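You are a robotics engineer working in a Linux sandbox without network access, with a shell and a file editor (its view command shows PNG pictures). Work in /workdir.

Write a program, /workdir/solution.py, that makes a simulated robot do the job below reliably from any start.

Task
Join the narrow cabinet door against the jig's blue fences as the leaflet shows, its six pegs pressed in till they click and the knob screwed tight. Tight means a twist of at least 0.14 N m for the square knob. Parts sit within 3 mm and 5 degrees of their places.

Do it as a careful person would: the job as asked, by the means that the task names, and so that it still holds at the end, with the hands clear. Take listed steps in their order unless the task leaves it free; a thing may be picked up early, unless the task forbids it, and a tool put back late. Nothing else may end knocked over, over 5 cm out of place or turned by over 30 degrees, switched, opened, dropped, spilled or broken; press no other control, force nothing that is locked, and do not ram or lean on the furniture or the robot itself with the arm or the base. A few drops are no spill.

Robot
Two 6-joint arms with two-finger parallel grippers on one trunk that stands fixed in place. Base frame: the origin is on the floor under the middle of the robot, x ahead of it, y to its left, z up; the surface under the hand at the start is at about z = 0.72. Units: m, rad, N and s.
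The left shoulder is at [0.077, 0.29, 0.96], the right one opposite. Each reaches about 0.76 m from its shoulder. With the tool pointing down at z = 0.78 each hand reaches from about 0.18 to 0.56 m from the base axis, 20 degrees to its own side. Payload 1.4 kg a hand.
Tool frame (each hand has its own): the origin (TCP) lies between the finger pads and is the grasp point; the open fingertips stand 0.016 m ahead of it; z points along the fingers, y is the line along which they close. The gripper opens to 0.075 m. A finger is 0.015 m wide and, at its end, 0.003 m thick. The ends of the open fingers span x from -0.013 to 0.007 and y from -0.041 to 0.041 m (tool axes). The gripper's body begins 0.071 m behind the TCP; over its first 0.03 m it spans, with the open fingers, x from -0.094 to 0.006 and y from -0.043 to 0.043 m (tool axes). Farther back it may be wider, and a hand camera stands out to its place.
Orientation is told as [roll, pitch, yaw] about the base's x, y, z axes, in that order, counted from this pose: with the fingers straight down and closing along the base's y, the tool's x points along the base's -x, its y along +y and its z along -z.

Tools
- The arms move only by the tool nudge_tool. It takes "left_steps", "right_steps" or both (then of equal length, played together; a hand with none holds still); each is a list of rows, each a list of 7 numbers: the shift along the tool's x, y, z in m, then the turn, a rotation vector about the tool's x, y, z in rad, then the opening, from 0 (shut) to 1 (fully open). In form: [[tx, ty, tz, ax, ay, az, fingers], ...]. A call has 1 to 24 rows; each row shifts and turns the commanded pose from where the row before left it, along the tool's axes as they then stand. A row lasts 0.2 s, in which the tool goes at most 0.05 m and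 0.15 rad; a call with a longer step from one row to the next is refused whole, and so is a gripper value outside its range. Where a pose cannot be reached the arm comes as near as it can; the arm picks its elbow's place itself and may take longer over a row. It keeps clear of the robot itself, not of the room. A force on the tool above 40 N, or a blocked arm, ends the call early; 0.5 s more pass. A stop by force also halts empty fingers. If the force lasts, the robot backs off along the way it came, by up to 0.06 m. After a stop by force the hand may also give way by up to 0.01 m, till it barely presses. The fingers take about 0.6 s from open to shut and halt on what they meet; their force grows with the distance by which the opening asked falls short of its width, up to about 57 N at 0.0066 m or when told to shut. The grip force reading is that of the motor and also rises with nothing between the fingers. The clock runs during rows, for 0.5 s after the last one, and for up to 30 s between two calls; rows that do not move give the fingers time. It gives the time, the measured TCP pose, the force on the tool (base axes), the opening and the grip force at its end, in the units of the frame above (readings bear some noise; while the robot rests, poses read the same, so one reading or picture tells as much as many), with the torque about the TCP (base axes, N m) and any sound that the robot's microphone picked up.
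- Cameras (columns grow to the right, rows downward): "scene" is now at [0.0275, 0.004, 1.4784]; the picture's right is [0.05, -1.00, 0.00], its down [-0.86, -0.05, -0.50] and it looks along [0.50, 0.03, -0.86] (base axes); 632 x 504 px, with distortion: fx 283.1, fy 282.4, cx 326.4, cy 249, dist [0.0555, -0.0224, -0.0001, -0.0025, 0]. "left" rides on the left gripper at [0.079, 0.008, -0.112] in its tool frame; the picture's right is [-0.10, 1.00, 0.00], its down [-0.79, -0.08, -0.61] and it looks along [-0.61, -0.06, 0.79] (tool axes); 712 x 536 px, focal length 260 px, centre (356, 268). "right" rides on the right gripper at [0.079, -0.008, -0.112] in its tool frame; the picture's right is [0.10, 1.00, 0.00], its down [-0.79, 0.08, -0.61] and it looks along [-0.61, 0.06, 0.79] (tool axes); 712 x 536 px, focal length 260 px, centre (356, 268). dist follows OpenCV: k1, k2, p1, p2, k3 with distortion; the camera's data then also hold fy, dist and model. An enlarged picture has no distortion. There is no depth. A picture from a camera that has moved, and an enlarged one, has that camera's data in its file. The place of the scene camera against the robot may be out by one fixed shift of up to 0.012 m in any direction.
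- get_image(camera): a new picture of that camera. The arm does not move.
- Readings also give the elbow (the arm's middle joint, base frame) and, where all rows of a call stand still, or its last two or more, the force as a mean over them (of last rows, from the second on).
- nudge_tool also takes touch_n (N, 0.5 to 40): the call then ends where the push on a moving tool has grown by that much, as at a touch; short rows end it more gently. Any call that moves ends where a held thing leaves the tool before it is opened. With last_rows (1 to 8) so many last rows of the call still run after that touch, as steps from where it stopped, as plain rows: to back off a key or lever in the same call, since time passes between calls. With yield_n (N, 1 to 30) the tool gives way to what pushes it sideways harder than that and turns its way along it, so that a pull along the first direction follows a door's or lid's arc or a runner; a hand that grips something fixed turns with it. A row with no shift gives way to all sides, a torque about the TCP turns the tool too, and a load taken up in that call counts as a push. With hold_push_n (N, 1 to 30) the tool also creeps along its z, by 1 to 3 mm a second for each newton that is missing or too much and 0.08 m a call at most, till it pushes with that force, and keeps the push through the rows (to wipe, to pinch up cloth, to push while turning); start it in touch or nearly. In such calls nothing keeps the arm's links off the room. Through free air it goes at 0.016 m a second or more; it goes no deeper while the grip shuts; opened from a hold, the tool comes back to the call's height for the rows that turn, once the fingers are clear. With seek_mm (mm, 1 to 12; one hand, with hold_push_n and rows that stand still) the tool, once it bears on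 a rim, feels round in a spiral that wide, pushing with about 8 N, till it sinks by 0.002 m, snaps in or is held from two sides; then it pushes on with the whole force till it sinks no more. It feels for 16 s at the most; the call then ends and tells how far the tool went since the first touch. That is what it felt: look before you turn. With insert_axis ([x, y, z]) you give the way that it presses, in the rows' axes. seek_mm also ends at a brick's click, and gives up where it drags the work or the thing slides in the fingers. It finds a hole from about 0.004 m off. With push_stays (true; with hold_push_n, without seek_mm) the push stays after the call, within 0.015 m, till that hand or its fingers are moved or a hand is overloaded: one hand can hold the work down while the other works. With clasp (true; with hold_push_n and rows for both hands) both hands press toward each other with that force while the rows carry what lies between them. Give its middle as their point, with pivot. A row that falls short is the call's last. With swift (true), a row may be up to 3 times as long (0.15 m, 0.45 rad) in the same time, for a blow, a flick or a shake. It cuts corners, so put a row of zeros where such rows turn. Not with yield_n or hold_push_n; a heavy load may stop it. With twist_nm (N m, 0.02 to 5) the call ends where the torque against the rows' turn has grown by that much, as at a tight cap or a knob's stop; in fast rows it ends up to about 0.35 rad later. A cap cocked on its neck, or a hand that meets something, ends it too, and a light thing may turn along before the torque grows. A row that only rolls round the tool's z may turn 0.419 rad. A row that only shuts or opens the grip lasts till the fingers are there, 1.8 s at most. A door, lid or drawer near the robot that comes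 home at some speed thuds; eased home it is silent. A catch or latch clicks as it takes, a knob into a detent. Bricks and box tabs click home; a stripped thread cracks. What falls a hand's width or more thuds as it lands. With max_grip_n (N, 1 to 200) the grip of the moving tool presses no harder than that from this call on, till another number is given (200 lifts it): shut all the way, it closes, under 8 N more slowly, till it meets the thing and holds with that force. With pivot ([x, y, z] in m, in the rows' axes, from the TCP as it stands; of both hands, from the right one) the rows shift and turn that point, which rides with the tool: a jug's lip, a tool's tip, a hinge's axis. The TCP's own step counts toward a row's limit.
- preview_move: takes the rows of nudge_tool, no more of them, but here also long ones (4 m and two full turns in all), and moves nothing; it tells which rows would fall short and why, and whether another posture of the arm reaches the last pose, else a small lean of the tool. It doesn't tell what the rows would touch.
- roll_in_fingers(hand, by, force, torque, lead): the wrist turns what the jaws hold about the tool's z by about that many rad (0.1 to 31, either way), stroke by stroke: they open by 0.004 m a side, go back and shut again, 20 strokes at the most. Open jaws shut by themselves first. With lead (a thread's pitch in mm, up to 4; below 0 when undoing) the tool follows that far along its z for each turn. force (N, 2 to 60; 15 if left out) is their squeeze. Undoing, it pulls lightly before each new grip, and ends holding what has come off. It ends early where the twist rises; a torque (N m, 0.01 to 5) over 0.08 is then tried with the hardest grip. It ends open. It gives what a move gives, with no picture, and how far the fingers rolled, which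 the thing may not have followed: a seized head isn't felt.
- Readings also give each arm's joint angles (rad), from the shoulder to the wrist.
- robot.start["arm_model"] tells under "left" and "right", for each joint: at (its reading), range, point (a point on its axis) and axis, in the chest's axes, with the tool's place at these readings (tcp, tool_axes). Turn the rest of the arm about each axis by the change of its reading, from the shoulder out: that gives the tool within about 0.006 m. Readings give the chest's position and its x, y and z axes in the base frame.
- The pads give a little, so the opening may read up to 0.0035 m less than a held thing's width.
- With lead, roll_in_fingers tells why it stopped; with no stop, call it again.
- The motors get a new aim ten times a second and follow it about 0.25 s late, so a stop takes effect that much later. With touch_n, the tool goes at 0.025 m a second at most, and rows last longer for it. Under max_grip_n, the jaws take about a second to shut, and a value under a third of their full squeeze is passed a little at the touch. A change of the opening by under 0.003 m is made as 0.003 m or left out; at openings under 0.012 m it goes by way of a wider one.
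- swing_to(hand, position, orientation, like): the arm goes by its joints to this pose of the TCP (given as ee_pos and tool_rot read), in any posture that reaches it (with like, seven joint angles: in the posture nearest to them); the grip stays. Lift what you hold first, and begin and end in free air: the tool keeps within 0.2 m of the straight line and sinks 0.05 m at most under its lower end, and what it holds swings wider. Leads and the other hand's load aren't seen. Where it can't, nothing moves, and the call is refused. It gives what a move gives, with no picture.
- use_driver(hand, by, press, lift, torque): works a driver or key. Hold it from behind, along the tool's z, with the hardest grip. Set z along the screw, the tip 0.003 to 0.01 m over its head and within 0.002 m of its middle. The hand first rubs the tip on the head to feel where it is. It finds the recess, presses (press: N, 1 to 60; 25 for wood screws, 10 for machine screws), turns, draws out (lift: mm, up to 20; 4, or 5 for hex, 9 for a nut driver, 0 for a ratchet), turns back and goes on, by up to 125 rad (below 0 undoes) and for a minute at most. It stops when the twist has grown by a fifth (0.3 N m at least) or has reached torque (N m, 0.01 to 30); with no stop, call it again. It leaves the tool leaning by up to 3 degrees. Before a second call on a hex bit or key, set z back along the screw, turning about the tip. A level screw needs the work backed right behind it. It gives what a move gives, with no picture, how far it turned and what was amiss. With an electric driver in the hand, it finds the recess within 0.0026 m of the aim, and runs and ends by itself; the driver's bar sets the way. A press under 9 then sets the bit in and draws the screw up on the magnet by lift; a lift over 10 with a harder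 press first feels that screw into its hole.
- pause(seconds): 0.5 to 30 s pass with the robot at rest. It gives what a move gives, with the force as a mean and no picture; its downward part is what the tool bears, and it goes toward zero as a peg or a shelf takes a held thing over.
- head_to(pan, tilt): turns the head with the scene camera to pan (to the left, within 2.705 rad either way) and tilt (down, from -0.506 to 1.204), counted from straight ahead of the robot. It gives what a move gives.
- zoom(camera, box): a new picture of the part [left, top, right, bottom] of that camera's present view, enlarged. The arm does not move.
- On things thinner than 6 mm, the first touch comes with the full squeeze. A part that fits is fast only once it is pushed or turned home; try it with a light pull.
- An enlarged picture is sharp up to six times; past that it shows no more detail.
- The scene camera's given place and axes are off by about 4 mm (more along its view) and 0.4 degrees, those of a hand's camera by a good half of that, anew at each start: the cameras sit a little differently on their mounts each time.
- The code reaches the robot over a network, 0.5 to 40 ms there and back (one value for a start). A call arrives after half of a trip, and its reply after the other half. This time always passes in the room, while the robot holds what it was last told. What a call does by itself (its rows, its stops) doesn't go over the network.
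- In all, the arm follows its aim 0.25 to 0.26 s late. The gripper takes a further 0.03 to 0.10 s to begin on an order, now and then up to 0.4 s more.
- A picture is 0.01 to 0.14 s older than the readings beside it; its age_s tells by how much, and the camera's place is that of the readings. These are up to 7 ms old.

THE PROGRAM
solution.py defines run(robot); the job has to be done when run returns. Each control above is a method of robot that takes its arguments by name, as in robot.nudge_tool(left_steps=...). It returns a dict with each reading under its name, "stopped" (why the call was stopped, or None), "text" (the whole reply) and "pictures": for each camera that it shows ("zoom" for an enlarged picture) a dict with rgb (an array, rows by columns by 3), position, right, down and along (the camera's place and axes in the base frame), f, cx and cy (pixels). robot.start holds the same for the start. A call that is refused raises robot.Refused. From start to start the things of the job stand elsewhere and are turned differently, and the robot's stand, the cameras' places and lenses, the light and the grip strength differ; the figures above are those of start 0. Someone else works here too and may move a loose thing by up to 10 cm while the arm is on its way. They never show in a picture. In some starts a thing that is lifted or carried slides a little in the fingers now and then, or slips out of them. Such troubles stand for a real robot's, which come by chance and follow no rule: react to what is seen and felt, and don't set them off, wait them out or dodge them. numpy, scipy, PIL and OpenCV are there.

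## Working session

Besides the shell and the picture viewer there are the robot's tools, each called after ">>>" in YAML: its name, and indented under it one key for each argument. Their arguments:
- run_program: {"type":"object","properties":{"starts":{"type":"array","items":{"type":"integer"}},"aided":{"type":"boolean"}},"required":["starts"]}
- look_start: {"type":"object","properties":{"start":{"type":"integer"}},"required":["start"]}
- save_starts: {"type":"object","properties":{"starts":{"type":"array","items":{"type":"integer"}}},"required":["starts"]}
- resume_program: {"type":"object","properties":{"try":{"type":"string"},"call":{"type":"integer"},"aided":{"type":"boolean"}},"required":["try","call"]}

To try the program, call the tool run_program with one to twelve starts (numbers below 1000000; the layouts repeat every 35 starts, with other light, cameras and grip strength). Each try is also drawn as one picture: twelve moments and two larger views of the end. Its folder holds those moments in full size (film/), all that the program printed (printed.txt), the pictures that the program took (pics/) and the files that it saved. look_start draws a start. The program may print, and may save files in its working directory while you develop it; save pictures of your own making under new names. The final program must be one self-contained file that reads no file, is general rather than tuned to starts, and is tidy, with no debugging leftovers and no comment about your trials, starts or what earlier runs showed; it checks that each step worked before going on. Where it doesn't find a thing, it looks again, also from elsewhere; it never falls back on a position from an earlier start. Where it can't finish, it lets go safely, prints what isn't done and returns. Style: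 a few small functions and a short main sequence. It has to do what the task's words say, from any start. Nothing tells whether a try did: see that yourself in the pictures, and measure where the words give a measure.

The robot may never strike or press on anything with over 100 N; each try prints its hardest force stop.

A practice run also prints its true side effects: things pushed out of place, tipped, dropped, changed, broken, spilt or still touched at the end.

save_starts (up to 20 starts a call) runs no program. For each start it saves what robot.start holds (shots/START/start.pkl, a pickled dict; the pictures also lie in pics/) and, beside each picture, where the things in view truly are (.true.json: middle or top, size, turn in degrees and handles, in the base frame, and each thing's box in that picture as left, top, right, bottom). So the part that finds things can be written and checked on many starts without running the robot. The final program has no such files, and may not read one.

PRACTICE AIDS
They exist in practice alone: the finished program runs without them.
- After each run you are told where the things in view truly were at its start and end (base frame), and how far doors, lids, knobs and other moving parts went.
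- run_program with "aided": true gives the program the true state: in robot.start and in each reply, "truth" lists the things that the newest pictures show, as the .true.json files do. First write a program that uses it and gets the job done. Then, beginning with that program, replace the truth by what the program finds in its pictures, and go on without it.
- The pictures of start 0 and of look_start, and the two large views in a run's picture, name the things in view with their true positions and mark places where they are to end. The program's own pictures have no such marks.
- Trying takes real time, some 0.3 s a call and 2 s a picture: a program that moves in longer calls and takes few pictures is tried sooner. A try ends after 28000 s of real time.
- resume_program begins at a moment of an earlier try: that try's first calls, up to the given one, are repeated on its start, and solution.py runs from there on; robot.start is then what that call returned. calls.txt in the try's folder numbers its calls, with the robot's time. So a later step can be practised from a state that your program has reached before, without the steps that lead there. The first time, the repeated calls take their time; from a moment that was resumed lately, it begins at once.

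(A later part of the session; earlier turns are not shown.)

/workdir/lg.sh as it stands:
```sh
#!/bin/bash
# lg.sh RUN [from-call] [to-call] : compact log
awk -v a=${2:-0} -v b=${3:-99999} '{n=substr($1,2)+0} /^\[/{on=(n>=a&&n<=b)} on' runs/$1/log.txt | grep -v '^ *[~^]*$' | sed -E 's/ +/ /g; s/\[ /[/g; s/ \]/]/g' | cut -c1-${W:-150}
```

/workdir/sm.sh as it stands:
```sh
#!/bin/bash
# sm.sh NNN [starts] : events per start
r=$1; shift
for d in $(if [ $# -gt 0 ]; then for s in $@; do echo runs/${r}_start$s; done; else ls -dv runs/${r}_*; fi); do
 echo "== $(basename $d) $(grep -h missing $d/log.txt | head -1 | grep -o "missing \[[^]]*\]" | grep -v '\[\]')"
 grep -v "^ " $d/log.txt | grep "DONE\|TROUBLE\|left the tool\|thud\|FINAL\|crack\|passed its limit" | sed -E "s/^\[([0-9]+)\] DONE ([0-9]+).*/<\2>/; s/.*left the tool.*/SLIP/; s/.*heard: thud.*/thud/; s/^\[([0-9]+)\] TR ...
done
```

>>> run_program:
  starts: [129,130,131,132,133,134,135,136,137,138,139,158]

```text
start 129: the program ran to its end; ended at 2684 s after 1976 calls; force stops 0; side effects: none; picture: runs/048_start129/film.png
truly, at the start (base frame, m): door stile middle [0.411, 0.11, 0.729], turned -90.0 degrees; door stile middle [0.334, 0.13, 0.729], turned 88.0 degrees; door rail middle [0.448, 0.331, 0.729], turned 79.0 degrees; door rail middle [0.331, 0.364, 0.729], turned -76.0 degrees; knob rail middle [0.517, 0.428, 0.735], turned -41.0 degrees; raised panel middle [0.41, -0.35, 0.729], turned 7.0 degrees; raised panel middle [0.41, -0.142, 0.729], turned -105.0 degrees; walnut peg middle [0.493, -0.15, 0.727], turned -133.0 degrees; walnut peg middle [0.51, -0.195, 0.727], turned 13.0 degrees; walnut peg middle [0.434, -0.268, 0.727], turned -113.0 degrees; walnut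 peg middle [0.511, -0.099, 0.727], turned -35.0 degrees; walnut peg middle [0.516, -0.239, 0.727], turned 87.0 degrees; walnut peg middle [0.678, -0.308, 0.727], turned 32.0 degrees; square knob middle [0.742, 0.409, 0.732], turned -40.0 degrees; peg holder middle [0.585, -0.207, 0.729], turned -92.0 degrees
truly, at the end (base frame, m): door stile middle [0.604, 0.109, 0.741], turned -90.0 degrees; door stile middle [0.516, 0.11, 0.741], turned 90.0 degrees; door rail middle [0.56, 0.11, 0.741], turned 89.0 degrees; door rail middle [0.56, 0.255, 0.741], turned -91.0 degrees; knob rail middle [0.56, -0.036, 0.747], turned -91.0 degrees; raised panel middle [0.559, 0.037, 0.741], turned 90.0 degrees; raised panel middle [0.56, 0.182, 0.741], turned -90.0 degrees; walnut peg middle [0.595, 0.109, 0.75], turned -166.0 degrees; walnut peg middle [0.525, 0.255, 0.75], turned 105.0 degrees; walnut peg middle [0.595, -0.036, 0.75], turned 180.0 degrees; walnut peg middle [0.595, 0.254, 0.75], turned -136.0 degrees; walnut peg middle [0.524, -0.035, 0.75], turned -60.0 degrees; walnut peg middle [0.525, 0.11, 0.75], turned 163.0 degrees; square knob middle [0.56, -0.036, 0.764], turned -121.0 degrees
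truly, parts that move: right hall chest top drawer slides from 0 (shut) to 250 (open) mm: 0 at the start, 0 to 0 on the way, 0 at the end
done

start 130: the program ran to its end; ended at 2472 s after 1858 calls; force stops 0; side effects: none; picture: runs/048_start130/film.png
truly, at the start (base frame, m): door stile middle [0.415, 0.134, 0.729], turned -93.0 degrees; door stile middle [0.345, 0.159, 0.729], turned 91.0 degrees; door rail middle [0.381, 0.495, 0.729], turned 121.0 degrees; door rail middle [0.384, 0.389, 0.729], turned 144.0 degrees; knob rail middle [0.629, 0.449, 0.735], turned 138.0 degrees; raised panel middle [0.355, -0.169, 0.729], turned -112.0 degrees; raised panel middle [0.447, -0.125, 0.729], turned -90.0 degrees; walnut peg middle [0.547, -0.067, 0.727], turned 106.0 degrees; walnut peg middle [0.556, -0.164, 0.737], turned -91.0 degrees; walnut peg middle [0.511, -0.109, 0.727], turned -140.0 degrees; walnut peg middle [0.606, -0.165, 0.737], turned -91.0 degrees; walnut peg middle [0.729, -0.25, 0.727], turned -132.0 degrees; square knob middle [0.723, 0.337, 0.732], turned 108.0 degrees; small teal t-shirt middle [0.537, -0.561, 0.746], its own corners (two of the hem, then the upper outer ends) [[0.555, -0.569, 0.721], [0.521, -0.51, 0.721], [0.499, -0.474, 0.725], [0.603, -0.634, 0.721]], the middle of its top edge [0.537, -0.446, 0.721], 24% lying open
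truly, at the end (base frame, m): door stile middle [0.604, 0.159, 0.741], turned -90.0 degrees; door stile middle [0.516, 0.16, 0.741], turned 90.0 degrees; door rail middle [0.56, 0.304, 0.741], turned 90.0 degrees; door rail middle [0.56, 0.159, 0.741], turned 90.0 degrees; knob rail middle [0.56, 0.014, 0.747], turned 90.0 degrees; raised panel middle [0.56, 0.232, 0.741], turned -90.0 degrees; raised panel middle [0.56, 0.087, 0.741], turned -90.0 degrees; walnut peg middle [0.525, 0.015, 0.75], turned 164.0 degrees; walnut peg middle [0.525, 0.16, 0.75], turned -2.0 degrees; walnut peg middle [0.595, 0.159, 0.75], turned 179.0 degrees; walnut peg middle [0.595, 0.304, 0.75], turned -132.0 degrees; walnut peg middle [0.595, 0.014, 0.75], turned -6.0 degrees; walnut peg middle [0.525, 0.305, 0.75], turned 120.0 degrees; square knob middle [0.56, 0.014, 0.764], turned 61.0 degrees
done

start 131: the program ran to its end; ended at 2465 s after 1861 calls; force stops 0; side effects: none; picture: runs/048_start131/film.png
truly, at the start (base frame, m): door stile middle [0.408, -0.008, 0.729], turned -91.0 degrees; door stile middle [0.329, 0.0, 0.729], turned 91.0 degrees; door rail middle [0.427, 0.294, 0.729], turned 103.0 degrees; door rail middle [0.401, 0.228, 0.729], turned -90.0 degrees; knob rail middle [0.541, 0.317, 0.735], turned -104.0 degrees; raised panel middle [0.351, -0.273, 0.729], turned -89.0 degrees; raised panel middle [0.455, -0.365, 0.729], turned -177.0 degrees; walnut peg middle [0.513, -0.183, 0.727], turned 108.0 degrees; walnut peg middle [0.501, -0.291, 0.727], turned 118.0 degrees; walnut peg middle [0.423, -0.265, 0.727], turned -7.0 degrees; walnut peg middle [0.657, -0.216, 0.727], turned -102.0 degrees; walnut peg middle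 [0.6, -0.28, 0.737], turned -90.0 degrees; square knob middle [0.583, 0.247, 0.732], turned -173.0 degrees; peg holder middle [0.575, -0.28, 0.729], turned -90.0 degrees
truly, at the end (base frame, m): door stile middle [0.604, 0.01, 0.741], turned -90.0 degrees; door stile middle [0.515, 0.01, 0.741], turned 90.0 degrees; door rail middle [0.56, 0.155, 0.741], turned 90.0 degrees; door rail middle [0.56, 0.01, 0.741], turned -90.0 degrees; knob rail middle [0.56, -0.135, 0.747], turned -90.0 degrees; raised panel middle [0.559, -0.063, 0.741], turned -90.0 degrees; raised panel middle [0.559, 0.082, 0.741], turned -90.0 degrees; walnut peg middle [0.525, 0.155, 0.751], turned 106.0 degrees; walnut peg middle [0.595, 0.01, 0.75], turned 135.0 degrees; walnut peg middle [0.524, -0.135, 0.751], turned 122.0 degrees; walnut peg middle [0.595, 0.155, 0.75], turned 150.0 degrees; walnut peg middle [0.595, -0.135, 0.75], turned -72.0 degrees; walnut peg middle [0.524, 0.01, 0.75], turned 104.0 degrees; square knob middle [0.56, -0.135, 0.764], turned 120.0 degrees
done

start 132: the program ran to its end; ended at 2234 s after 1675 calls; force stops 0; side effects: none; picture: runs/048_start132/film.png
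truly, at the start (base frame, m): door stile middle [0.311, -0.04, 0.729], turned -90.0 degrees; door stile middle [0.235, -0.06, 0.729], turned 87.0 degrees; door rail middle [0.314, 0.272, 0.729], turned -110.0 degrees; door rail middle [0.275, 0.174, 0.729], turned 76.0 degrees; knob rail middle [0.567, 0.253, 0.735], turned 77.0 degrees; raised panel middle [0.481, -0.508, 0.729], turned 133.0 degrees; raised panel middle [0.322, -0.438, 0.729], turned 153.0 degrees; walnut peg middle [0.302, -0.302, 0.727], turned -132.0 degrees; walnut peg middle [0.45, -0.33, 0.737], turned -90.0 degrees; walnut peg middle [0.45, -0.376, 0.737], turned -90.0 degrees; walnut peg middle [0.563, -0.269, 0.727], turned -149.0 degrees; walnut peg middle [0.574, -0.226, 0.727], turned -49.0 degrees; walnut peg middle [0.562, -0.375, 0.727], turned -97.0 degrees; square knob middle [0.42, 0.193, 0.732], turned -147.0 degrees; peg holder middle [0.475, -0.33, 0.729], turned -90.0 degrees
truly, at the end (base frame, m): door stile middle [0.504, -0.041, 0.741], turned -90.0 degrees; door stile middle [0.416, -0.04, 0.741], turned 90.0 degrees; door rail middle [0.46, 0.104, 0.741], turned -90.0 degrees; door rail middle [0.46, -0.041, 0.741], turned -90.0 degrees; knob rail middle [0.46, -0.186, 0.747], turned 90.0 degrees; raised panel middle [0.46, 0.032, 0.741], turned -90.0 degrees; raised panel middle [0.46, -0.113, 0.741], turned -90.0 degrees; walnut peg middle [0.495, -0.041, 0.75], turned -164.0 degrees; walnut peg middle [0.425, -0.185, 0.751], turned -75.0 degrees; walnut peg middle [0.495, -0.186, 0.75], turned -46.0 degrees; walnut peg middle [0.425, -0.04, 0.751], turned -135.0 degrees; walnut peg middle [0.425, 0.105, 0.75], turned 49.0 degrees; walnut peg middle [0.495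, 0.104, 0.75], turned 74.0 degrees; square knob middle [0.46, -0.186, 0.764], turned 165.0 degrees; small teal t-shirt middle [0.437, -0.761, 0.746], its own corners (two of the hem, then the upper outer ends) [[0.455, -0.769, 0.721], [0.421, -0.71, 0.721], [0.399, -0.674, 0.725], [0.503, -0.834, 0.721]], the middle of its top edge [0.437, -0.646, 0.721], 24% lying open
truly, parts that move: right hall chest top drawer slides from 0 (shut) to 250 (open) mm: 0 at the start, 0 to 0 on the way, 0 at the end
done

start 133: the program ran to its end; ended at 2327 s after 1688 calls; force stops 0; side effects: none; picture: runs/048_start133/film.png
truly, at the start (base frame, m): door stile middle [0.427, 0.185, 0.729], turned -1.0 degrees; door stile middle [0.339, -0.081, 0.729], turned 85.0 degrees; door rail middle [0.299, 0.3, 0.729], turned -83.0 degrees; door rail middle [0.446, 0.32, 0.729], turned 93.0 degrees; knob rail middle [0.455, 0.252, 0.735], turned -90.0 degrees; raised panel middle [0.397, -0.452, 0.729], turned 112.0 degrees; raised panel middle [0.298, -0.324, 0.729], turned -93.0 degrees; walnut peg middle [0.621, -0.174, 0.727], turned 91.0 degrees; walnut peg middle [0.45, -0.306, 0.727], turned 104.0 degrees; walnut peg middle [0.382, -0.355, 0.727], turned 135.0 degrees; walnut peg middle [0.629, -0.256, 0.727], turned -94.0 degrees; walnut peg middle [0.653, -0.365, 0.727], turned 17.0 degrees; walnut peg middle [0.64, -0.422, 0.727], turned -150.0 degrees; square knob middle [0.611, 0.277, 0.732], turned -176.0 degrees; peg holder middle [0.525, -0.33, 0.729], turned -90.0 degrees
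truly, at the end (base frame, m): door stile middle [0.554, -0.041, 0.741], turned -90.0 degrees; door stile middle [0.466, -0.04, 0.741], turned 90.0 degrees; door rail middle [0.51, 0.104, 0.742], turned -90.0 degrees; door rail middle [0.51, -0.041, 0.741], turned -90.0 degrees; knob rail middle [0.51, -0.186, 0.747], turned 90.0 degrees; raised panel middle [0.509, -0.113, 0.741], turned -90.0 degrees; raised panel middle [0.51, 0.032, 0.741], turned 90.0 degrees; walnut peg middle [0.545, -0.041, 0.751], turned 137.0 degrees; walnut peg middle [0.545, -0.186, 0.75], turned -76.0 degrees; walnut peg middle [0.475, -0.185, 0.751], turned -120.0 degrees; walnut peg middle [0.475, 0.105, 0.75], turned -17.0 degrees; walnut peg middle [0.475, -0.04, 0.75], turned 118.0 degrees; walnut peg middle [0.545, 0.104, 0.75], turned -50.0 degrees; square knob middle [0.51, -0.186, 0.764], turned 135.0 degrees
truly, parts that move: right hall chest top drawer slides from 0 (shut) to 250 (open) mm: 0 at the start, 0 to 0 on the way, 0 at the end
done

start 134: the program ran to its end; ended at 2008 s after 1420 calls; force stops 0; side effects: none; picture: runs/048_start134/film.png
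truly, at the start (base frame, m): door stile middle [0.301, 0.033, 0.729], turned -89.0 degrees; door stile middle [0.218, 0.109, 0.729], turned -84.0 degrees; door rail middle [0.446, 0.441, 0.729], turned 84.0 degrees; door rail middle [0.275, 0.41, 0.729], turned -134.0 degrees; knob rail middle [0.413, 0.376, 0.735], turned -93.0 degrees; raised panel middle [0.258, -0.302, 0.729], turned 85.0 degrees; raised panel middle [0.341, -0.218, 0.729], turned 95.0 degrees; walnut peg middle [0.432, -0.093, 0.727], turned 35.0 degrees; walnut peg middle [0.451, -0.191, 0.737], turned -89.0 degrees; walnut peg middle [0.43, -0.283, 0.727], turned 163.0 degrees; walnut peg middle [0.666, -0.071, 0.727], turned -17.0 degrees; walnut peg middle [0.501, -0.19, 0.737], turned -89.0 degrees; walnut peg middle [0.627, -0.224, 0.727], turned -2.0 degrees; square knob middle [0.501, 0.359, 0.732], turned 93.0 degrees; peg holder middle [0.476, -0.19, 0.729], turned -89.0 degrees
truly, at the end (base frame, m): door stile middle [0.504, 0.11, 0.741], turned -90.0 degrees; door stile middle [0.415, 0.11, 0.741], turned 90.0 degrees; door rail middle [0.46, 0.11, 0.741], turned 90.0 degrees; door rail middle [0.46, 0.255, 0.741], turned -90.0 degrees; knob rail middle [0.46, -0.035, 0.747], turned -90.0 degrees; raised panel middle [0.46, 0.037, 0.741], turned 90.0 degrees; raised panel middle [0.46, 0.182, 0.741], turned 90.0 degrees; walnut peg middle [0.495, 0.255, 0.75], turned 105.0 degrees; walnut peg middle [0.495, -0.035, 0.751], turned -75.0 degrees; walnut peg middle [0.495, 0.11, 0.751], turned -134.0 degrees; walnut peg middle [0.424, 0.255, 0.751], turned 75.0 degrees; walnut peg middle [0.424, -0.035, 0.75], turned -75.0 degrees; walnut peg middle [0.424, 0.11, 0.751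], turned -116.0 degrees; square knob middle [0.46, -0.035, 0.764], turned 45.0 degrees; small teal t-shirt middle [0.437, -0.611, 0.746], its own corners (two of the hem, then the upper outer ends) [[0.455, -0.619, 0.721], [0.421, -0.56, 0.721], [0.399, -0.524, 0.725], [0.503, -0.684, 0.721]], the middle of its top edge [0.437, -0.496, 0.721], 24% lying open
done

start 135: the program ran to its end; ended at 2139 s after 1596 calls; force stops 0; side effects: none; picture: runs/048_start135/film.png
truly, at the start (base frame, m): door stile middle [0.361, 0.06, 0.729], turned -90.0 degrees; door stile middle [0.285, 0.067, 0.729], turned 85.0 degrees; door rail middle [0.356, 0.354, 0.729], turned 164.0 degrees; door rail middle [0.574, 0.398, 0.729], turned 51.0 degrees; knob rail middle [0.449, 0.346, 0.735], turned -85.0 degrees; raised panel middle [0.29, -0.168, 0.729], turned -165.0 degrees; raised panel middle [0.374, -0.295, 0.729], turned 96.0 degrees; walnut peg middle [0.383, -0.149, 0.727], turned 145.0 degrees; walnut peg middle [0.515, -0.223, 0.737], turned -88.0 degrees; walnut peg middle [0.438, -0.248, 0.727], turned 8.0 degrees; walnut peg middle [0.563, -0.175, 0.737], turned -88.0 degrees; walnut peg middle [0.689, -0.277, 0.727], turned 34.0 degrees; walnut peg middle [0.643, -0.204, 0.727], turned -105.0 degrees; square knob middle [0.606, 0.296, 0.732], turned -167.0 degrees; small teal t-shirt middle [0.487, -0.661, 0.746], its own corners (two of the hem, then the upper outer ends) [[0.505, -0.669, 0.721], [0.471, -0.61, 0.721], [0.449, -0.574, 0.725], [0.553, -0.734, 0.721]], the middle of its top edge [0.487, -0.546, 0.721], 24% lying open
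truly, at the end (base frame, m): door stile middle [0.554, 0.059, 0.741], turned -90.0 degrees; door stile middle [0.466, 0.059, 0.741], turned 90.0 degrees; door rail middle [0.51, 0.204, 0.741], turned 90.0 degrees; door rail middle [0.51, 0.059, 0.741], turned -90.0 degrees; knob rail middle [0.51, -0.086, 0.747], turned -90.0 degrees; raised panel middle [0.51, -0.013, 0.741], turned -90.0 degrees; raised panel middle [0.51, 0.131, 0.741], turned -90.0 degrees; walnut peg middle [0.475, 0.204, 0.751], turned -89.0 degrees; walnut peg middle [0.545, -0.086, 0.75], turned -73.0 degrees; walnut peg middle [0.545, 0.059, 0.75], turned -166.0 degrees; walnut peg middle [0.475, -0.086, 0.75], turned -73.0 degrees; walnut peg middle [0.475, 0.059, 0.751], turned 154.0 degrees; walnut peg middle [0.545, 0.204, 0.75], turned 147.0 degrees; square knob middle [0.51, -0.086, 0.764], turned 134.0 degrees; small teal t-shirt middle [0.487, -0.661, 0.746], its own corners (two of the hem, then the upper outer ends) [[0.505, -0.669, 0.721], [0.471, -0.61, 0.721], [0.449, -0.574, 0.725], [0.553, -0.734, 0.721]], the middle of its top edge [0.487, -0.546, 0.721], 24% lying open
truly, parts that move: right hall chest top drawer slides from 0 (shut) to 250 (open) mm: 0 at the start, 0 to 0 on the way, 0 at the end
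done

start 136: the program ran to its end; ended at 2415 s after 1820 calls; force stops 0; side effects: none; picture: runs/048_start136/film.png
truly, at the start (base frame, m): door stile middle [0.314, 0.132, 0.729], turned -90.0 degrees; door stile middle [0.234, 0.125, 0.729], turned 90.0 degrees; door rail middle [0.329, 0.447, 0.729], turned 87.0 degrees; door rail middle [0.329, 0.375, 0.729], turned 108.0 degrees; knob rail middle [0.486, 0.394, 0.735], turned 179.0 degrees; raised panel middle [0.241, -0.191, 0.729], turned -83.0 degrees; raised panel middle [0.337, -0.161, 0.729], turned -91.0 degrees; walnut peg middle [0.58, -0.091, 0.727], turned 163.0 degrees; walnut peg middle [0.395, -0.164, 0.727], turned 149.0 degrees; walnut peg middle [0.485, -0.304, 0.727], turned -77.0 degrees; walnut peg middle [0.555, -0.142, 0.727], turned -114.0 degrees; walnut peg middle [0.643, -0.197, 0.727], turned 9.0 degrees; walnut peg middle [0.578, -0.205, 0.727], turned -140.0 degrees; square knob middle [0.599, 0.415, 0.732], turned -163.0 degrees; small teal t-shirt middle [0.437, -0.611, 0.746], its own corners (two of the hem, then the upper outer ends) [[0.455, -0.619, 0.721], [0.421, -0.56, 0.721], [0.399, -0.524, 0.725], [0.503, -0.684, 0.721]], the middle of its top edge [0.437, -0.496, 0.721], 24% lying open; peg holder middle [0.475, -0.18, 0.729], turned -90.0 degrees
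truly, at the end (base frame, m): door stile middle [0.504, 0.11, 0.741], turned -90.0 degrees; door stile middle [0.415, 0.11, 0.741], turned 90.0 degrees; door rail middle [0.46, 0.11, 0.741], turned 90.0 degrees; door rail middle [0.46, 0.255, 0.741], turned 90.0 degrees; knob rail middle [0.46, -0.035, 0.747], turned 91.0 degrees; raised panel middle [0.459, 0.037, 0.741], turned -90.0 degrees; raised panel middle [0.46, 0.182, 0.741], turned -90.0 degrees; walnut peg middle [0.424, 0.255, 0.75], turned 75.0 degrees; walnut peg middle [0.495, 0.11, 0.75], turned -136.0 degrees; walnut peg middle [0.495, -0.035, 0.75], turned -151.0 degrees; walnut peg middle [0.495, 0.255, 0.751], turned 108.0 degrees; walnut peg middle [0.424, -0.035, 0.75], turned 148.0 degrees; walnut peg middle [0.424, 0.11, 0.75], turned -120.0 degrees; square knob middle [0.46, -0.035, 0.764], turned 136.0 degrees; small teal t-shirt middle [0.437, -0.611, 0.746], its own corners (two of the hem, then the upper outer ends) [[0.455, -0.619, 0.721], [0.421, -0.56, 0.721], [0.399, -0.524, 0.725], [0.503, -0.684, 0.721]], the middle of its top edge [0.437, -0.496, 0.721], 24% lying open
done

start 137: the program ran to its end; ended at 2579 s after 1927 calls; force stops 0; side effects: none; picture: runs/048_start137/film.png
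truly, at the start (base frame, m): door stile middle [0.312, 0.018, 0.729], turned -90.0 degrees; door stile middle [0.234, 0.038, 0.729], turned 95.0 degrees; door rail middle [0.249, 0.325, 0.729], turned 109.0 degrees; door rail middle [0.455, 0.309, 0.729], turned 136.0 degrees; knob rail middle [0.63, 0.329, 0.735], turned 16.0 degrees; raised panel middle [0.274, -0.221, 0.729], turned 149.0 degrees; raised panel middle [0.351, -0.354, 0.729], turned -93.0 degrees; walnut peg middle [0.409, -0.183, 0.727], turned 53.0 degrees; walnut peg middle [0.462, -0.211, 0.727], turned 55.0 degrees; walnut peg middle [0.514, -0.374, 0.737], turned -68.0 degrees; walnut peg middle [0.462, -0.183, 0.727], turned 174.0 degrees; walnut peg middle [0.514, -0.216, 0.727], turned 69.0 degrees; walnut peg middle [0.56, -0.356, 0.737], turned -68.0 degrees; square knob middle [0.534, 0.264, 0.732], turned -103.0 degrees; peg holder middle [0.52, -0.322, 0.729], turned -68.0 degrees; leaflet middle [0.74, 0.004, 0.853], turned -87.0 degrees
truly, at the end (base frame, m): door stile middle [0.504, 0.009, 0.741], turned -90.0 degrees; door stile middle [0.416, 0.01, 0.741], turned 90.0 degrees; door rail middle [0.46, 0.009, 0.741], turned 90.0 degrees; door rail middle [0.46, 0.154, 0.741], turned 90.0 degrees; knob rail middle [0.46, -0.136, 0.747], turned -90.0 degrees; raised panel middle [0.46, -0.063, 0.741], turned -90.0 degrees; raised panel middle [0.46, 0.082, 0.741], turned 90.0 degrees; walnut peg middle [0.495, 0.154, 0.751], turned 74.0 degrees; walnut peg middle [0.495, 0.009, 0.75], turned 135.0 degrees; walnut peg middle [0.425, 0.01, 0.75], turned 139.0 degrees; walnut peg middle [0.425, 0.155, 0.75], turned -83.0 degrees; walnut peg middle [0.425, -0.135, 0.75],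 turned -67.0 degrees; walnut peg middle [0.495, -0.136, 0.751], turned 26.0 degrees; square knob middle [0.46, -0.136, 0.764], turned -135.0 degrees; small teal t-shirt middle [0.437, -0.711, 0.746], its own corners (two of the hem, then the upper outer ends) [[0.455, -0.719, 0.721], [0.421, -0.66, 0.721], [0.399, -0.624, 0.725], [0.503, -0.784, 0.721]], the middle of its top edge [0.437, -0.596, 0.721], 24% lying open
done

start 138: the program ran to its end; ended at 2619 s after 2042 calls; force stops 1, the hardest at 42 N; side effects: none; picture: runs/048_start138/film.png
truly, at the start (base frame, m): door stile middle [0.416, 0.028, 0.729], turned -93.0 degrees; door stile middle [0.321, 0.036, 0.729], turned 90.0 degrees; door rail middle [0.48, 0.308, 0.729], turned -94.0 degrees; door rail middle [0.359, 0.29, 0.729], turned -91.0 degrees; knob rail middle [0.609, 0.287, 0.735], turned 43.0 degrees; raised panel middle [0.343, -0.351, 0.729], turned -138.0 degrees; raised panel middle [0.376, -0.216, 0.729], turned -74.0 degrees; walnut peg middle [0.465, -0.219, 0.727], turned -103.0 degrees; walnut peg middle [0.55, -0.28, 0.737], turned -90.0 degrees; walnut peg middle [0.451, -0.279, 0.727], turned -139.0 degrees; walnut peg middle [0.648, -0.198, 0.727], turned -172.0 degrees; walnut peg middle [0.723, -0.21, 0.727], turned -109.0 degrees; square knob middle [0.704, 0.354, 0.732], turned -41.0 degrees; peg holder middle [0.575, -0.28, 0.729], turned -90.0 degrees
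truly, at the end (base frame, m): door stile middle [0.604, 0.01, 0.741], turned -90.0 degrees; door stile middle [0.516, 0.01, 0.741], turned 90.0 degrees; door rail middle [0.56, 0.155, 0.741], turned -90.0 degrees; door rail middle [0.56, 0.01, 0.741], turned -90.0 degrees; knob rail middle [0.56, -0.135, 0.747], turned -90.0 degrees; raised panel middle [0.56, -0.063, 0.741], turned -90.0 degrees; raised panel middle [0.559, 0.082, 0.741], turned -90.0 degrees; walnut peg middle [0.595, 0.01, 0.75], turned 153.0 degrees; walnut peg middle [0.595, -0.135, 0.75], turned -76.0 degrees; walnut peg middle [0.525, -0.135, 0.75], turned -179.0 degrees; walnut peg middle [0.525, 0.01, 0.75], turned 135.0 degrees; walnut peg middle [0.595, 0.155, 0.75], turned 88.0 degrees; walnut peg middle [0.524, 0.155, 0.751], turned 62.0 degrees; square knob middle [0.56, -0.135, 0.764], turned -134.0 degrees
truly, parts that move: right hall chest top drawer slides from 0 (shut) to 250 (open) mm: 0 at the start, 0 to 0 on the way, 0 at the end
done

start 139: the program ran to its end; ended at 3096 s after 2380 calls; force stops 4, the hardest at 42 N; side effects: none; picture: runs/048_start139/film.png
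truly, at the start (base frame, m): door stile middle [0.411, 0.06, 0.729], turned -90.0 degrees; door stile middle [0.326, 0.049, 0.729], turned 91.0 degrees; door rail middle [0.319, 0.29, 0.729], turned 6.0 degrees; door rail middle [0.42, 0.39, 0.729], turned -51.0 degrees; knob rail middle [0.458, 0.285, 0.735], turned -68.0 degrees; raised panel middle [0.334, -0.262, 0.729], turned 104.0 degrees; raised panel middle [0.444, -0.201, 0.729], turned 94.0 degrees; walnut peg middle [0.505, -0.193, 0.727], turned 10.0 degrees; walnut peg middle [0.379, -0.155, 0.727], turned -149.0 degrees; walnut peg middle [0.622, -0.341, 0.727], turned -131.0 degrees; walnut peg middle [0.657, -0.211, 0.727], turned 49.0 degrees; walnut peg middle [0.476, -0.291, 0.727], turned -119.0 degrees; square knob middle [0.511, 0.435, 0.732], turned 25.0 degrees; small teal t-shirt middle [0.537, -0.661, 0.746], its own corners (two of the hem, then the upper outer ends) [[0.555, -0.669, 0.721], [0.521, -0.61, 0.721], [0.499, -0.574, 0.725], [0.603, -0.734, 0.721]], the middle of its top edge [0.537, -0.546, 0.721], 24% lying open
truly, at the end (base frame, m): door stile middle [0.604, 0.059, 0.741], turned -90.0 degrees; door stile middle [0.516, 0.06, 0.741], turned 90.0 degrees; door rail middle [0.56, 0.204, 0.741], turned 90.0 degrees; door rail middle [0.56, 0.059, 0.741], turned -90.0 degrees; knob rail middle [0.56, -0.086, 0.747], turned -90.0 degrees; raised panel middle [0.56, 0.132, 0.741], turned 90.0 degrees; raised panel middle [0.56, -0.013, 0.741], turned 90.0 degrees; walnut peg middle [0.525, 0.06, 0.751], turned 132.0 degrees; walnut peg middle [0.595, 0.059, 0.751], turned 135.0 degrees; walnut peg middle [0.595, 0.204, 0.75], turned 120.0 degrees; walnut peg middle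 [0.525, 0.205, 0.75], turned 167.0 degrees; walnut peg middle [0.595, -0.086, 0.75], turned -89.0 degrees; walnut peg middle [0.525, -0.085, 0.751], turned -130.0 degrees; square knob middle [0.56, -0.086, 0.764], turned -60.0 degrees
truly, parts that move: right hall chest top drawer slides from 0 (shut) to 250 (open) mm: 0 at the start, 0 to 0 on the way, 0 at the end
done

start 158: the program ran to its end; ended at 2664 s after 2009 calls; force stops 0; side effects: none; picture: runs/048_start158/film.png
truly, at the start (base frame, m): door stile middle [0.417, 0.142, 0.729], turned -90.0 degrees; door stile middle [0.353, 0.107, 0.729], turned 89.0 degrees; door rail middle [0.529, 0.469, 0.729], turned -89.0 degrees; door rail middle [0.368, 0.387, 0.729], turned -115.0 degrees; knob rail middle [0.527, 0.373, 0.735], turned 114.0 degrees; raised panel middle [0.544, -0.364, 0.729], turned 12.0 degrees; raised panel middle [0.383, -0.176, 0.729], turned -100.0 degrees; walnut peg middle [0.498, -0.11, 0.727], turned 102.0 degrees; walnut peg middle [0.471, -0.192, 0.727], turned -141.0 degrees; walnut peg middle [0.384, -0.272, 0.727], turned 173.0 degrees; square knob middle [0.629, 0.439, 0.732], turned 93.0 degrees; small teal t-shirt middle [0.537, -0.611, 0.746], its own corners (two of the hem, then the upper outer ends) [[0.555, -0.619, 0.721], [0.521, -0.56, 0.721], [0.499, -0.524, 0.725], [0.603, -0.684, 0.721]], the middle of its top edge [0.537, -0.496, 0.721], 24% lying open
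truly, at the end (base frame, m): door stile middle [0.604, 0.11, 0.741], turned -90.0 degrees; door stile middle [0.516, 0.109, 0.741], turned 90.0 degrees; door rail middle [0.56, 0.11, 0.741], turned 90.0 degrees; door rail middle [0.56, 0.255, 0.741], turned -90.0 degrees; knob rail middle [0.56, -0.035, 0.747], turned 90.0 degrees; raised panel middle [0.56, 0.037, 0.741], turned 90.0 degrees; raised panel middle [0.56, 0.182, 0.741], turned -90.0 degrees; walnut peg middle [0.595, -0.035, 0.751], turned 165.0 degrees; walnut peg middle [0.595, 0.11, 0.75], turned -164.0 degrees; walnut peg middle [0.525, -0.036, 0.75], turned -135.0 degrees; walnut peg middle [0.525, 0.254, 0.75], turned -157.0 degrees; walnut peg middle [0.595, 0.255, 0.75], turned 165.0 degrees; walnut peg middle [0.525, 0.109, 0.751], turned -104.0 degrees; square knob middle [0.56, -0.035, 0.764], turned 60.0 degrees
truly, parts that move: right hall chest top drawer slides from 0 (shut) to 250 (open) mm: 0 at the start, 0 to 0 on the way, 0 at the end
done
```

```bash
cd /workdir && W=900 ./sm.sh 048
```

```text
== 048_start129 
60:find_again<come_beside 'the stile is not where it was' <12> SLIP <13> [1976] FINAL [[-1.0, -1.3, -0.0], [-1.3, -1.2, -0.2], [-1.1, -1.1, -0.1], [-1.6, -1.0, -0.2], [-1.4, -0.3, -0.2], [-1.7, -0.9, -0.2], [-1.0, -0.2, -0.1]] 

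== 048_start130 
<6> SLIP 507:lose<send 'the peg has slipped out of the fingers' <13> [1858] FINAL [[-0.8, -1.2, 0.0], [-0.8, -1.3, -0.0], [-1.0, -1.2, -0.0], [-0.9, -0.9, -0.0], [-1.0, -0.5, 0.0], [-0.7, -0.6, -0.0], [-0.2, -0.7, 0.0]] 

== 048_start131 
<12> 1580:close_on<stroke "the fingers don't get round the knob" 1653:easiest<come_beside 'no hand gets there' <13> [1861] FINAL [[-0.9, -0.2, 0.0], [-1.7, -0.6, 0.0], [-1.3, -0.8, 0.1], [-1.7, -0.4, 0.0], [-1.1, -0.2, 0.1], [-1.5, -0.4, 0.0], [-1.0, -0.1, -0.0]] 

== 048_start132 
<3> SLIP 284:lose<send 'the panel has slipped out of the fingers' <12> 1592:move<stroke 'the way is out of reach' <13> [1675] FINAL [[-0.9, -1.3, -0.1], [-0.3, -1.2, -0.1], [-0.8, -1.5, -0.1], [-0.8, -1.1, -0.0], [-1.1, -0.9, -0.1], [-1.1, -0.9, -0.1], [-0.4, -0.5, -0.1]] 

== 048_start133 
<1> 157:find_again<pick 'the panel is not where it was' <10> SLIP 1070:lose<send 'the peg has slipped out of the fingers' <12> 1408:move<stroke 'the way is out of reach' 1500:move<stroke 'the way is out of reach' <13> [1688] FINAL [[-1.1, -1.5, -0.1], [-1.1, -1.3, -0.1], [-1.1, -1.5, -0.1], [-1.2, -1.3, -0.1], [-1.4, -1.0, -0.1], [-1.4, -1.1, -0.1], [-0.5, -0.6, -0.1]] 

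== 048_start134 
<13> [1420] FINAL [[-0.7, -0.2, 0.0], [-1.8, -0.8, 0.0], [-1.2, -0.9, 0.2], [-1.7, -0.6, 0.0], [-1.1, -0.8, 0.2], [-1.4, -0.4, 0.0], [-1.0, -0.1, 0.0]] 

== 048_start135 
<11> 1082:find_outline<find_peg_again 'the peg is not where it was' <13> [1596] FINAL [[-0.6, -1.1, 0.0], [-1.1, -1.6, 0.1], [-0.8, -1.7, 0.1], [-0.5, -1.5, 0.1], [-0.5, -1.1, 0.0], [-0.5, -1.4, 0.1], [-0.1, -1.7, -0.0]] 

== 048_start136 
<0> 90:find_again<pick 'the rail is not where it was' <13> [1820] FINAL [[-0.9, -0.4, -0.0], [-1.7, -1.0, 0.1], [-0.7, -1.0, -0.1], [-1.9, -0.7, 0.0], [-1.3, -0.3, -0.2], [-1.7, -0.6, 0.1], [-0.9, -0.8, -0.0]] 

== 048_start137 
<6> SLIP 504:lose<send 'the peg has slipped out of the fingers' <9> 828:close_on<pick "the fingers don't get round the peg" <10> 981:close_on<pick "the fingers don't get round the peg" <11> SLIP 1252:lose<send 'the peg has slipped out of the fingers' <12> 1655:move<stroke 'the way is out of reach' 1770:knob_height<stroke 'the knob is not on its stud' <13> [1927] FINAL [[-0.7, -1.2, -0.0], [-0.9, -1.2, -0.0], [-0.8, -1.5, 0.0], [-0.9, -1.0, 0.0], [-0.8, -0.7, -0.1], [-0.8, -0.9, -0.0], [-0.2, -0.7, -0.0]] 

== 048_start138 
FORCE42 66:travel<come_beside 'the hand was stopped on its way' <10> 1079:travel<put_down 'the place is out of reach' <13> [2042] FINAL [[-1.0, -0.2, 0.1], [-2.0, -0.7, 0.1], [-1.4, -0.9, 0.2], [-1.6, -0.5, 0.1], [-1.1, -0.2, 0.2], [-1.1, -0.4, 0.1], [-0.8, -0.2, 0.2]] 

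== 048_start139 
<11> 1449:draw_out<fetch "the peg can't be taken" FORCE40 FORCE40 FORCE42 <12> FORCE40 2002:travel<hover 'the hand was stopped on its way' 2046:knob_height<stroke 'the knob is not on its stud' 2125:find_again<pick 'the knob is not where it was' 2217:bring_over<fit_in 'the knob rail is not where it was' <13> [2380] FINAL [[-0.9, -1.3, 0.0], [-1.0, -1.3, 0.0], [-1.1, -1.4, 0.1], [-1.0, -1.1, 0.1], [-0.9, -0.8, 0.1], [-0.8, -1.0, 0.0], [-0.3, -0.6, 0.0]] 

== 048_start158 
<2> SLIP 211:lose<send 'the rail has slipped out of the fingers' <8> SLIP 934:lose<send 'the peg has slipped out of the fingers' <13> [2009] FINAL [[-0.9, -0.3, 0.0], [-1.5, -1.0, 0.1], [-1.1, -1.1, 0.1], [-1.5, -0.7, 0.1], [-1.0, -0.8, 0.1], [-1.1, -0.5, 0.1], [-0.6, -1.1, -0.0]] 
```

View /workdir/runs/048_start139/film.png

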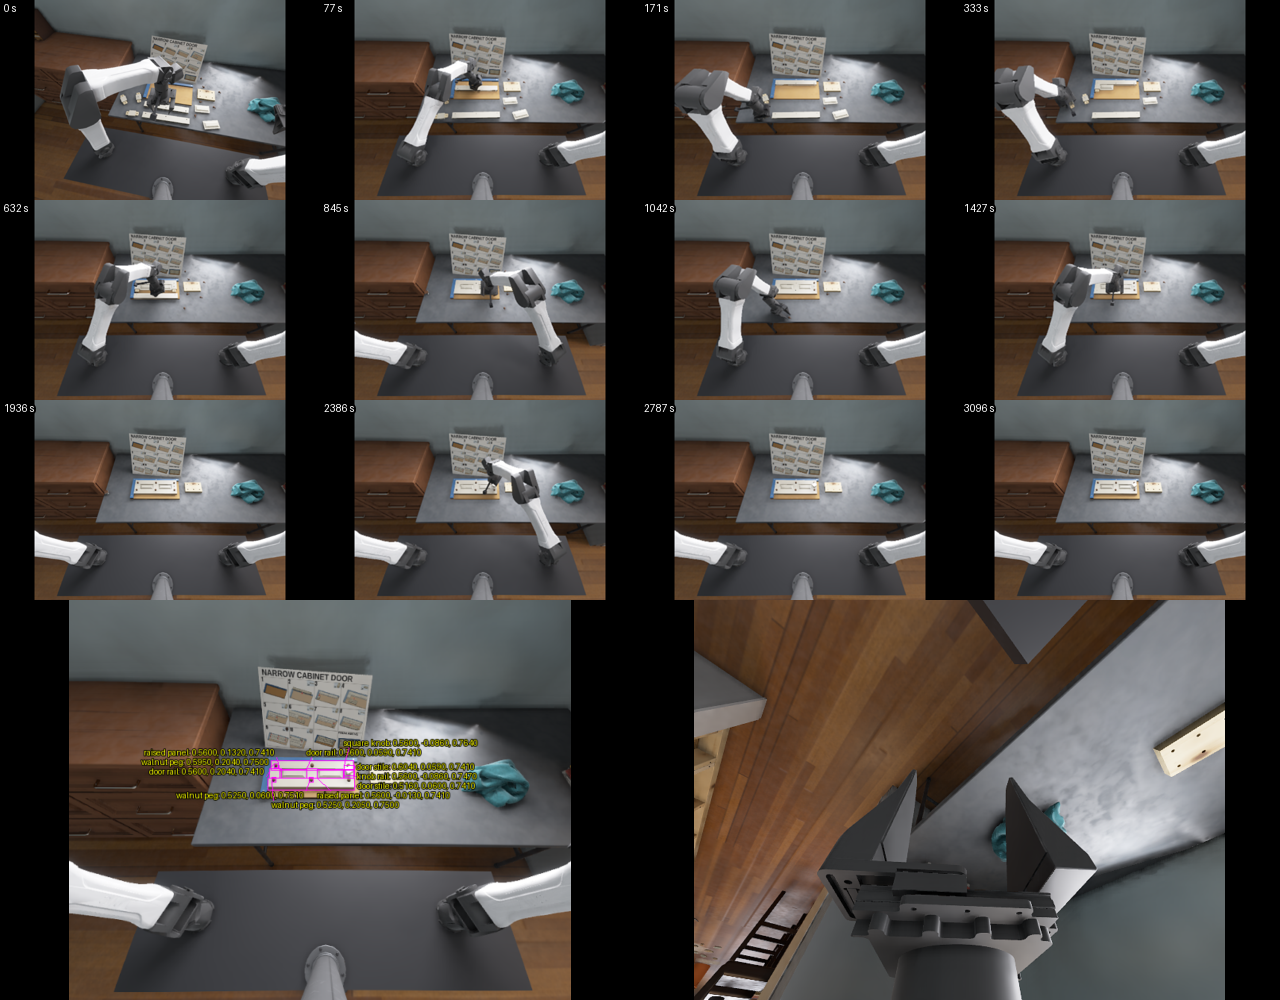

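```bash
cd /workdir && W=170 ./lg.sh 048_start139 1440 2380 | grep -v "press \[\|  shift" | grep -v " look " | cut -c1-175 | head -130
```

```text
[1444] dragging [0.75 -1.99 9.01] [-4.2 -0.1 7.7]
[1445] drawn right peg 4 [-0. -14. 0.] 52 [0.59 -2.49 7.34] [-1.2 0.6 4.]
[1447] o177 peg 0.73 [1.5 -30.9 0. 0. 0. 176.8]
[1447] plan peg right 20.923 4.641
[1449] o179 peg 0.52 [184. 9.1 -2. 125.5 -3.8 -125.5]
[1449] TROUBLE draw_out < fetch < fit_in < set_peg < go_on < attempt Trouble("the peg can't be taken")
[1450] > stopped in row 5 (right hand): the force on the tool passed its limit at 40 N (the readings are from after the stop); the commanded pose is now the measured one
[1452] > stopped in row 5 (right hand): the force on the tool passed its limit at 40 N (the readings are from after the stop); the commanded pose is now the measured one
[1454] > stopped in row 6 (right hand): the force on the tool passed its limit at 42 N (the readings are from after the stop); the commanded pose is now the measured one
[1462] o180 found, missing [] [('knob', 0.73, 0)]
[1463] o181 inspect stile 0.95 0.91 [-0.1 -0. 0.2]
[1463] offset door 0.394 [-0.5 -0.85] 0.028
[1463] plan peg right 27.105 10.825
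[1465] o183 peg 0.86 [0.8 -0.5 0. 0. 0. 0.9]
[1489] grasp right peg [0.74 -0.24 0.73] tilt 45 miss [-0.5 -0. 0.2 0.1 0.2 0.9] [-2.9 -1. -0.4]
[1492] o185 hold peg 0.82 w12.1 [0.7 0.1 0.4 0.1 0.6 0.2]
[1494] o186 hold peg 0.71 w12.1 [0. -0.1 0. -0. 0. 0.]
[1500] put right peg [0.48 -0.15 0.73] miss [-1.3 -1.1 0.2 -0.6 0.6 -0.2] [-4.2 -0.7 6.4]
[1502] plan peg left 3.316 3.126
[1508] o189 peg 0.89 [4. -0.2 0. 0. 0. -0.]
[1531] grasp left peg [0.48 -0.15 0.73] tilt 50 miss [-0.3 0.1 -0.6 0.8 0.3 -1.4] [-1.2 1. -0.1]
[1534] o191 hold peg 0.95 w12.5 [0.2 -0.1 0.1 0.1 -0.2 0.1]
[1539] o193 hold peg 0.89 w12.5 [0.1 -0.3 0.1 -0.1 0.9 -0.1]
[1565] depth peg -41 0 [1.09 0.95 5.67] [-2.2 -0.2 3.7]
[1575] clicked False [2.3 0.1 11.4]
[1581] proud 3.806 0.167
[1608] grasp left peg [0.53 0.21 0.76] tilt 20 miss [0.5 -0.1 -0.4 0.1 0.9 0.] [1.5 0.2 0.2]
[1620] > heard: snap
[1620] clicked True [-2.2 0. 10.5]
[1623] DONE 12 2130
[1626] CHECKPOINT 13
[1627] o197 inspect stile 0.95 0.90 [-0.2 -0. 0.2]
[1627] offset door 0.407 [-0.45 0.05] -0.004
[1627] plan knob left 19.651 9.225
[1639] grasp left knob [0.51 0.44 0.72] tilt -20 miss [0.2 0. -1. -0. 0.3 -0.1] [-0.3 0.2 -0.2]
[1642] o199 hold knob 0.96 w29.3 [-0.7 -0. 1.2 -0.2 2. 0.]
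[1645] o200 hold knob 0.96 w29.3 [0.2 -0. -0.5 -0. -0.2 -0.2]
[1652] put left knob [0.36 0.1 0.72] miss [1.1 0.7 -0.9 0.7 0.4 -0.2] [-3.1 0.6 4.]
[1654] plan knob right 0.283 0.136
[1665] grasp right knob [0.36 0.1 0.72] tilt 20 miss [-0.6 -0.8 -0.2 -0.3 0.1 -0.1] [-0.2 0.4 0.9]
[1668] o203 hold knob 0.94 w29.3 [-0.9 0. 0.8 -0.2 -0.1 -0.2]
[1671] o205 hold knob 0.97 w29.3 [-0.1 -0. 0. 0.2 -0.2 0.]
[1701] depth knob 18 0 [-1.16 -0.71 8.05] [-5.4 -1.9 6.2]
[1715] grasp right knob [0.56 -0.08 0.76] tilt 20 miss [-0.8 -0.3 -0.3 -0.1 0.5 -0.2] [-1.9 -0.8 0.6]
[1718] turned right False 75 z 4.421 [0.79 0.15 0.] False
[1727] grasp right knob [0.56 -0.08 0.76] tilt 20 miss [-0.6 -0.3 -0. -0.4 0.3 0.] [-3.2 -2.4 0.7]
[1730] turned right False 90 z 4.242 [1.38 0.37 0.] False
[1739] grasp right knob [0.56 -0.08 0.76] tilt 20 miss [0.2 -0.1 0.3 -0. 0.4 -0.2] [-2.4 -0.3 0.6]
[1742] turned right False 90 z 4.082 [2.08 0.74 0.] False
[1758] grasp right knob [0.56 -0.08 0.76] tilt 20 miss [-0. -0.5 -0.9 -0.4 0.4 -0.1] [3.4 1.5 -0.4]
[1761] turned right False 90 z 3.788 [1.74 1.06 0.] False
[1773] grasp right knob [0.56 -0.08 0.75] tilt 20 miss [0.4 -0.3 0.8 -0.1 0.1 -0.1] [-0.8 -0.8 0.7]
[1776] turned right False 90 z 3.438 [1.4 0.71 0.] False
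[1796] grasp right knob [0.56 -0.08 0.75] tilt 40 miss [-0.3 -0.1 -1.2 -0.1 0.7 -0.4] [1.2 0.6 -0.6]
[1799] turned right False 107 z 2.828 [1.92 1.17 0.] False
[1810] grasp right knob [0.56 -0.08 0.75] tilt 20 miss [-0.3 -0.4 0.1 -0.6 0.3 0.] [-2.3 0.7 -0.6]
[1813] turned right False 74 z 1.602 [3.81 1.3 0.] False
[1828] grasp right knob [0.56 -0.08 0.75] tilt 30 miss [-0. -0.2 -0.6 -0.2 0.8 -0.3] [-2.8 -0.4 0.6]
[1831] turned right False 105 z 2.314 [2.43 1.49 0.] False
[1847] grasp right knob [0.56 -0.09 0.75] tilt 31 miss [0. -0. -0.8 -0. 0.7 -0.2] [-0.2 0.6 -0.2]
[1850] turned right False 89 z 2.598 [2.3 0.97 0.] False
[1862] grasp right knob [0.56 -0.08 0.75] tilt 30 miss [0.2 -0.3 0.1 -0.1 0.4 -0.1] [-0.6 0.1 1.6]
[1865] turned right False 90 z 3.141 [1.06 0.56 0.] False
[1877] grasp right knob [0.56 -0.08 0.75] tilt 30 miss [0.2 0.1 -0.1 -0.1 0.6 -0.2] [-1.8 -1.1 1.5]
[1880] turned right False 89 z 1.953 [1.32 0.5 0.] False
[1891] grasp right knob [0.56 -0.08 0.75] tilt 30 miss [0.9 0.1 0.1 -0.1 0.7 -0.1] [-1.3 0.2 0.7]
[1894] turned right False 90 z 2.792 [0.99 0.3 0.] False
[1905] grasp right knob [0.56 -0.08 0.75] tilt 30 miss [0.6 0.7 -0.2 -0.2 0.4 -0.1] [-2.1 -0.7 0.8]
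[1908] turned right False 89 z 1.707 [1.17 0.38 0.] False
[1923] grasp right knob [0.56 -0.08 0.75] tilt 30 miss [0.5 -0.3 -0.1 0. 0.5 -0.4] [-1.6 -0.1 0.8]
[1926] turned right False 90 z 2.017 [1.67 0.46 0.] False
[1939] grasp right knob [0.56 -0.08 0.75] tilt 30 miss [-0.2 -0.4 0.8 -0.3 0.7 -0.2] [-1.4 -0.1 0.]
[1942] turned right False 89 z 1.428 [1.43 0.46 0.] False
[1963] grasp right knob [0.56 -0.08 0.75] tilt 30 miss [-0.3 0.1 0.3 -0.1 0.6 -0.1] [0.6 0.7 -0.8]
[1966] turned right False 89 z 0.752 [1.69 0.84 0.] False
[1976] grasp right knob [0.56 -0.08 0.75] tilt 20 miss [0.4 0.3 -0.1 -0.5 0.2 -0.] [-2.8 -1.6 0.]
[1979] turned right False 90 z 0.735 [1.26 0.64 0.] False
[1995] grasp right knob [0.56 -0.09 0.75] tilt 21 miss [0.6 0.1 -1.1 -0.3 0.5 -0.] [1.7 0.5 -0.1]
[1998] turned right False 90 z 1.707 [3.48 1. 0.] False
[2001] > stopped in row 3 (right hand): the force on the tool passed its limit at 40 N (the readings are from after the stop); the commanded pose is now the measured one
[2002] TROUBLE travel < hover < stroke < screw_knob < go_on < attempt Trouble('the hand was stopped on its way')
[2010] fallen knob [(1.33, 0.7, 1), (1.33, 0.71, 1), (1.31, 0.7, 1)]
[2010] o225 found, missing [] [('knob', 0.7, 1)]
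[2011] o226 inspect stile 0.92 0.89 [-0.1 -0. 0.1]
[2011] offset door 2.638 [-1.72 -0.14] -0.317
[2019] beside right 22 [-4.3 0.26 -0.12]
[2021] shift [9.7 -1.9 -1.] err [-6.7 0.5 0.9] dq [-15. 18. -29.] q3 1.43 [-6. 0.1 5.6]
[2021] pushed [-0.7 0.5 0.9 0.4 0.9 -0.4] [-6. 0.1 5.6]
[2025] o228 inspect stile 0.95 0.88 [-0.1 -0. 0.2]
[2025] offset door 0.320 [-1.19 -0.52] 0.018
[2038] grasp right knob [0.56 -0.08 0.75] tilt 20 miss [0.3 0.8 -0.6 -0.4 0.4 -0.2] [2.8 1. 0.1]
[2041] turned right False 90 z 0.989 [0.74 0.73 0.] False
[2046] TROUBLE knob_height < stroke < screw_knob < go_on < attempt Trouble('the knob is not on its stud')
[2054] fallen knob [(1.31, 0.69, 1), (1.3, 0.66, 1), (1.3, 0.66, 1)]
[2054] o231 found, missing [] [('knob', 0.69, 1)]
[2055] o232 inspect stile 0.93 0.89 [-0.2 0. 0.3]
[2055] offset door 22.263 [-11.05 -5.23] -3.857
[2063] beside right 28 [-5.54 -0.51 0.82]
[2065] shift [14.5 0.8 -0.4] err [-6.7 -1.2 0.1] dq [-16. 28. -48.] q3 1.55 [-6.1 -3.2 5.]
[2065] pushed [-0.7 -1.2 0.1 -0.4 2. -0.5] [-6.1 -3.2 5.]
[2069] o234 inspect stile 0.96 0.89 [-0.2 -0. 0.3]
[2069] offset door 0.966 [-6.69 -6.14] 0.126
[2089] beside right 22 [-1. -5.54 -0.55]
[2091] shift [0.8 14.6 -0.1] err [-1.4 -6.7 -0.7] dq [24. 16. -29.] q3 0.79 [-3.7 -3.4 0.9]
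[2091] pushed [-1.3 3.3 -0.7 -1.4 -0.3 1.2] [-3.7 -3.4 0.9]
[2095] o236 inspect stile 0.97 0.88 [-0.1 -0. 0.1]
[2095] offset door 2.293 [-1.01 -2.93] 0.198
[2102] beside left 22 [-5.27 0.18 -0.26]
[2104] shift [13.3 1.3 -1.2] err [-9.9 0.2 0.8] dq [-13. 28. -45.] q3 1.68 [-6.1 -1.3 7.3]
[2104] pushed [0.1 0.2 0.8 -0.1 0.9 0.2] [-6.1 -1.3 7.3]
[2108] o238 inspect stile 0.96 0.89 [-0.2 0. 0.2]
[2108] offset door 0.319 [-1.6 -2.42] 0.004
[2116] beside right 34 [-0.44 -5.24 -0.57]
[2118] shift [-1.7 17.3 -1.2] err [2.9 -9.5 2.] dq [34. 14. -20.] q3 1.75 [-2.8 -4.5 6.1]
[2118] pushed [2.9 4.5 2. -2.3 -0.9 0.8] [-2.8 -4.5 6.1]
[2122] o240 inspect stile 0.93 0.89 [-0.1 -0. 0.1]
[2122] offset door 0.841 [-1.21 0.07] 0.015
[2122] plan knob right 2.231 0.892
[2125] TROUBLE find_again < pick < fetch < fit_in < set_knob < screw_knob < go_on < attempt Trouble('the knob is not where it was')
[2134] o242 inspect stile 0.93 0.89 [-0.1 -0. 0.1]
[2134] offset door 0.800 [-1.23 0.05] 0.004
[2149] beside right 22 [0.2 -5.13 0.85]
[2151] shift [1. 12. 0.3] err [-0.7 -4.6 -0.3] dq [20. 13. -25.] q3 0.77 [-3.5 -3.7 -0.2]
[2151] pushed [-0.7 3.4 -0.3 -1.1 -0.1 0.6] [-3.5 -3.7 -0.2]
[2155] o244 inspect stile 0.93 0.89 [-0.2 -0. 0.2]
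[2155] offset door 0.815 [-0.23 0.05] 0.010
[2163] fallen knob [(1.73, 0.93, 0), (1.73, 0.93, 0), (1.72, 0.93, 0)]
[2163] o246 found, missing [] []
[2163] plan knob left 2.737 2.093
[2181] grasp left knob [0.56 -0.09 0.75] tilt 40 miss [-0.4 0.1 -1. 0.5 0.1 0.2] [-1.2 0.6 -0.3]
```

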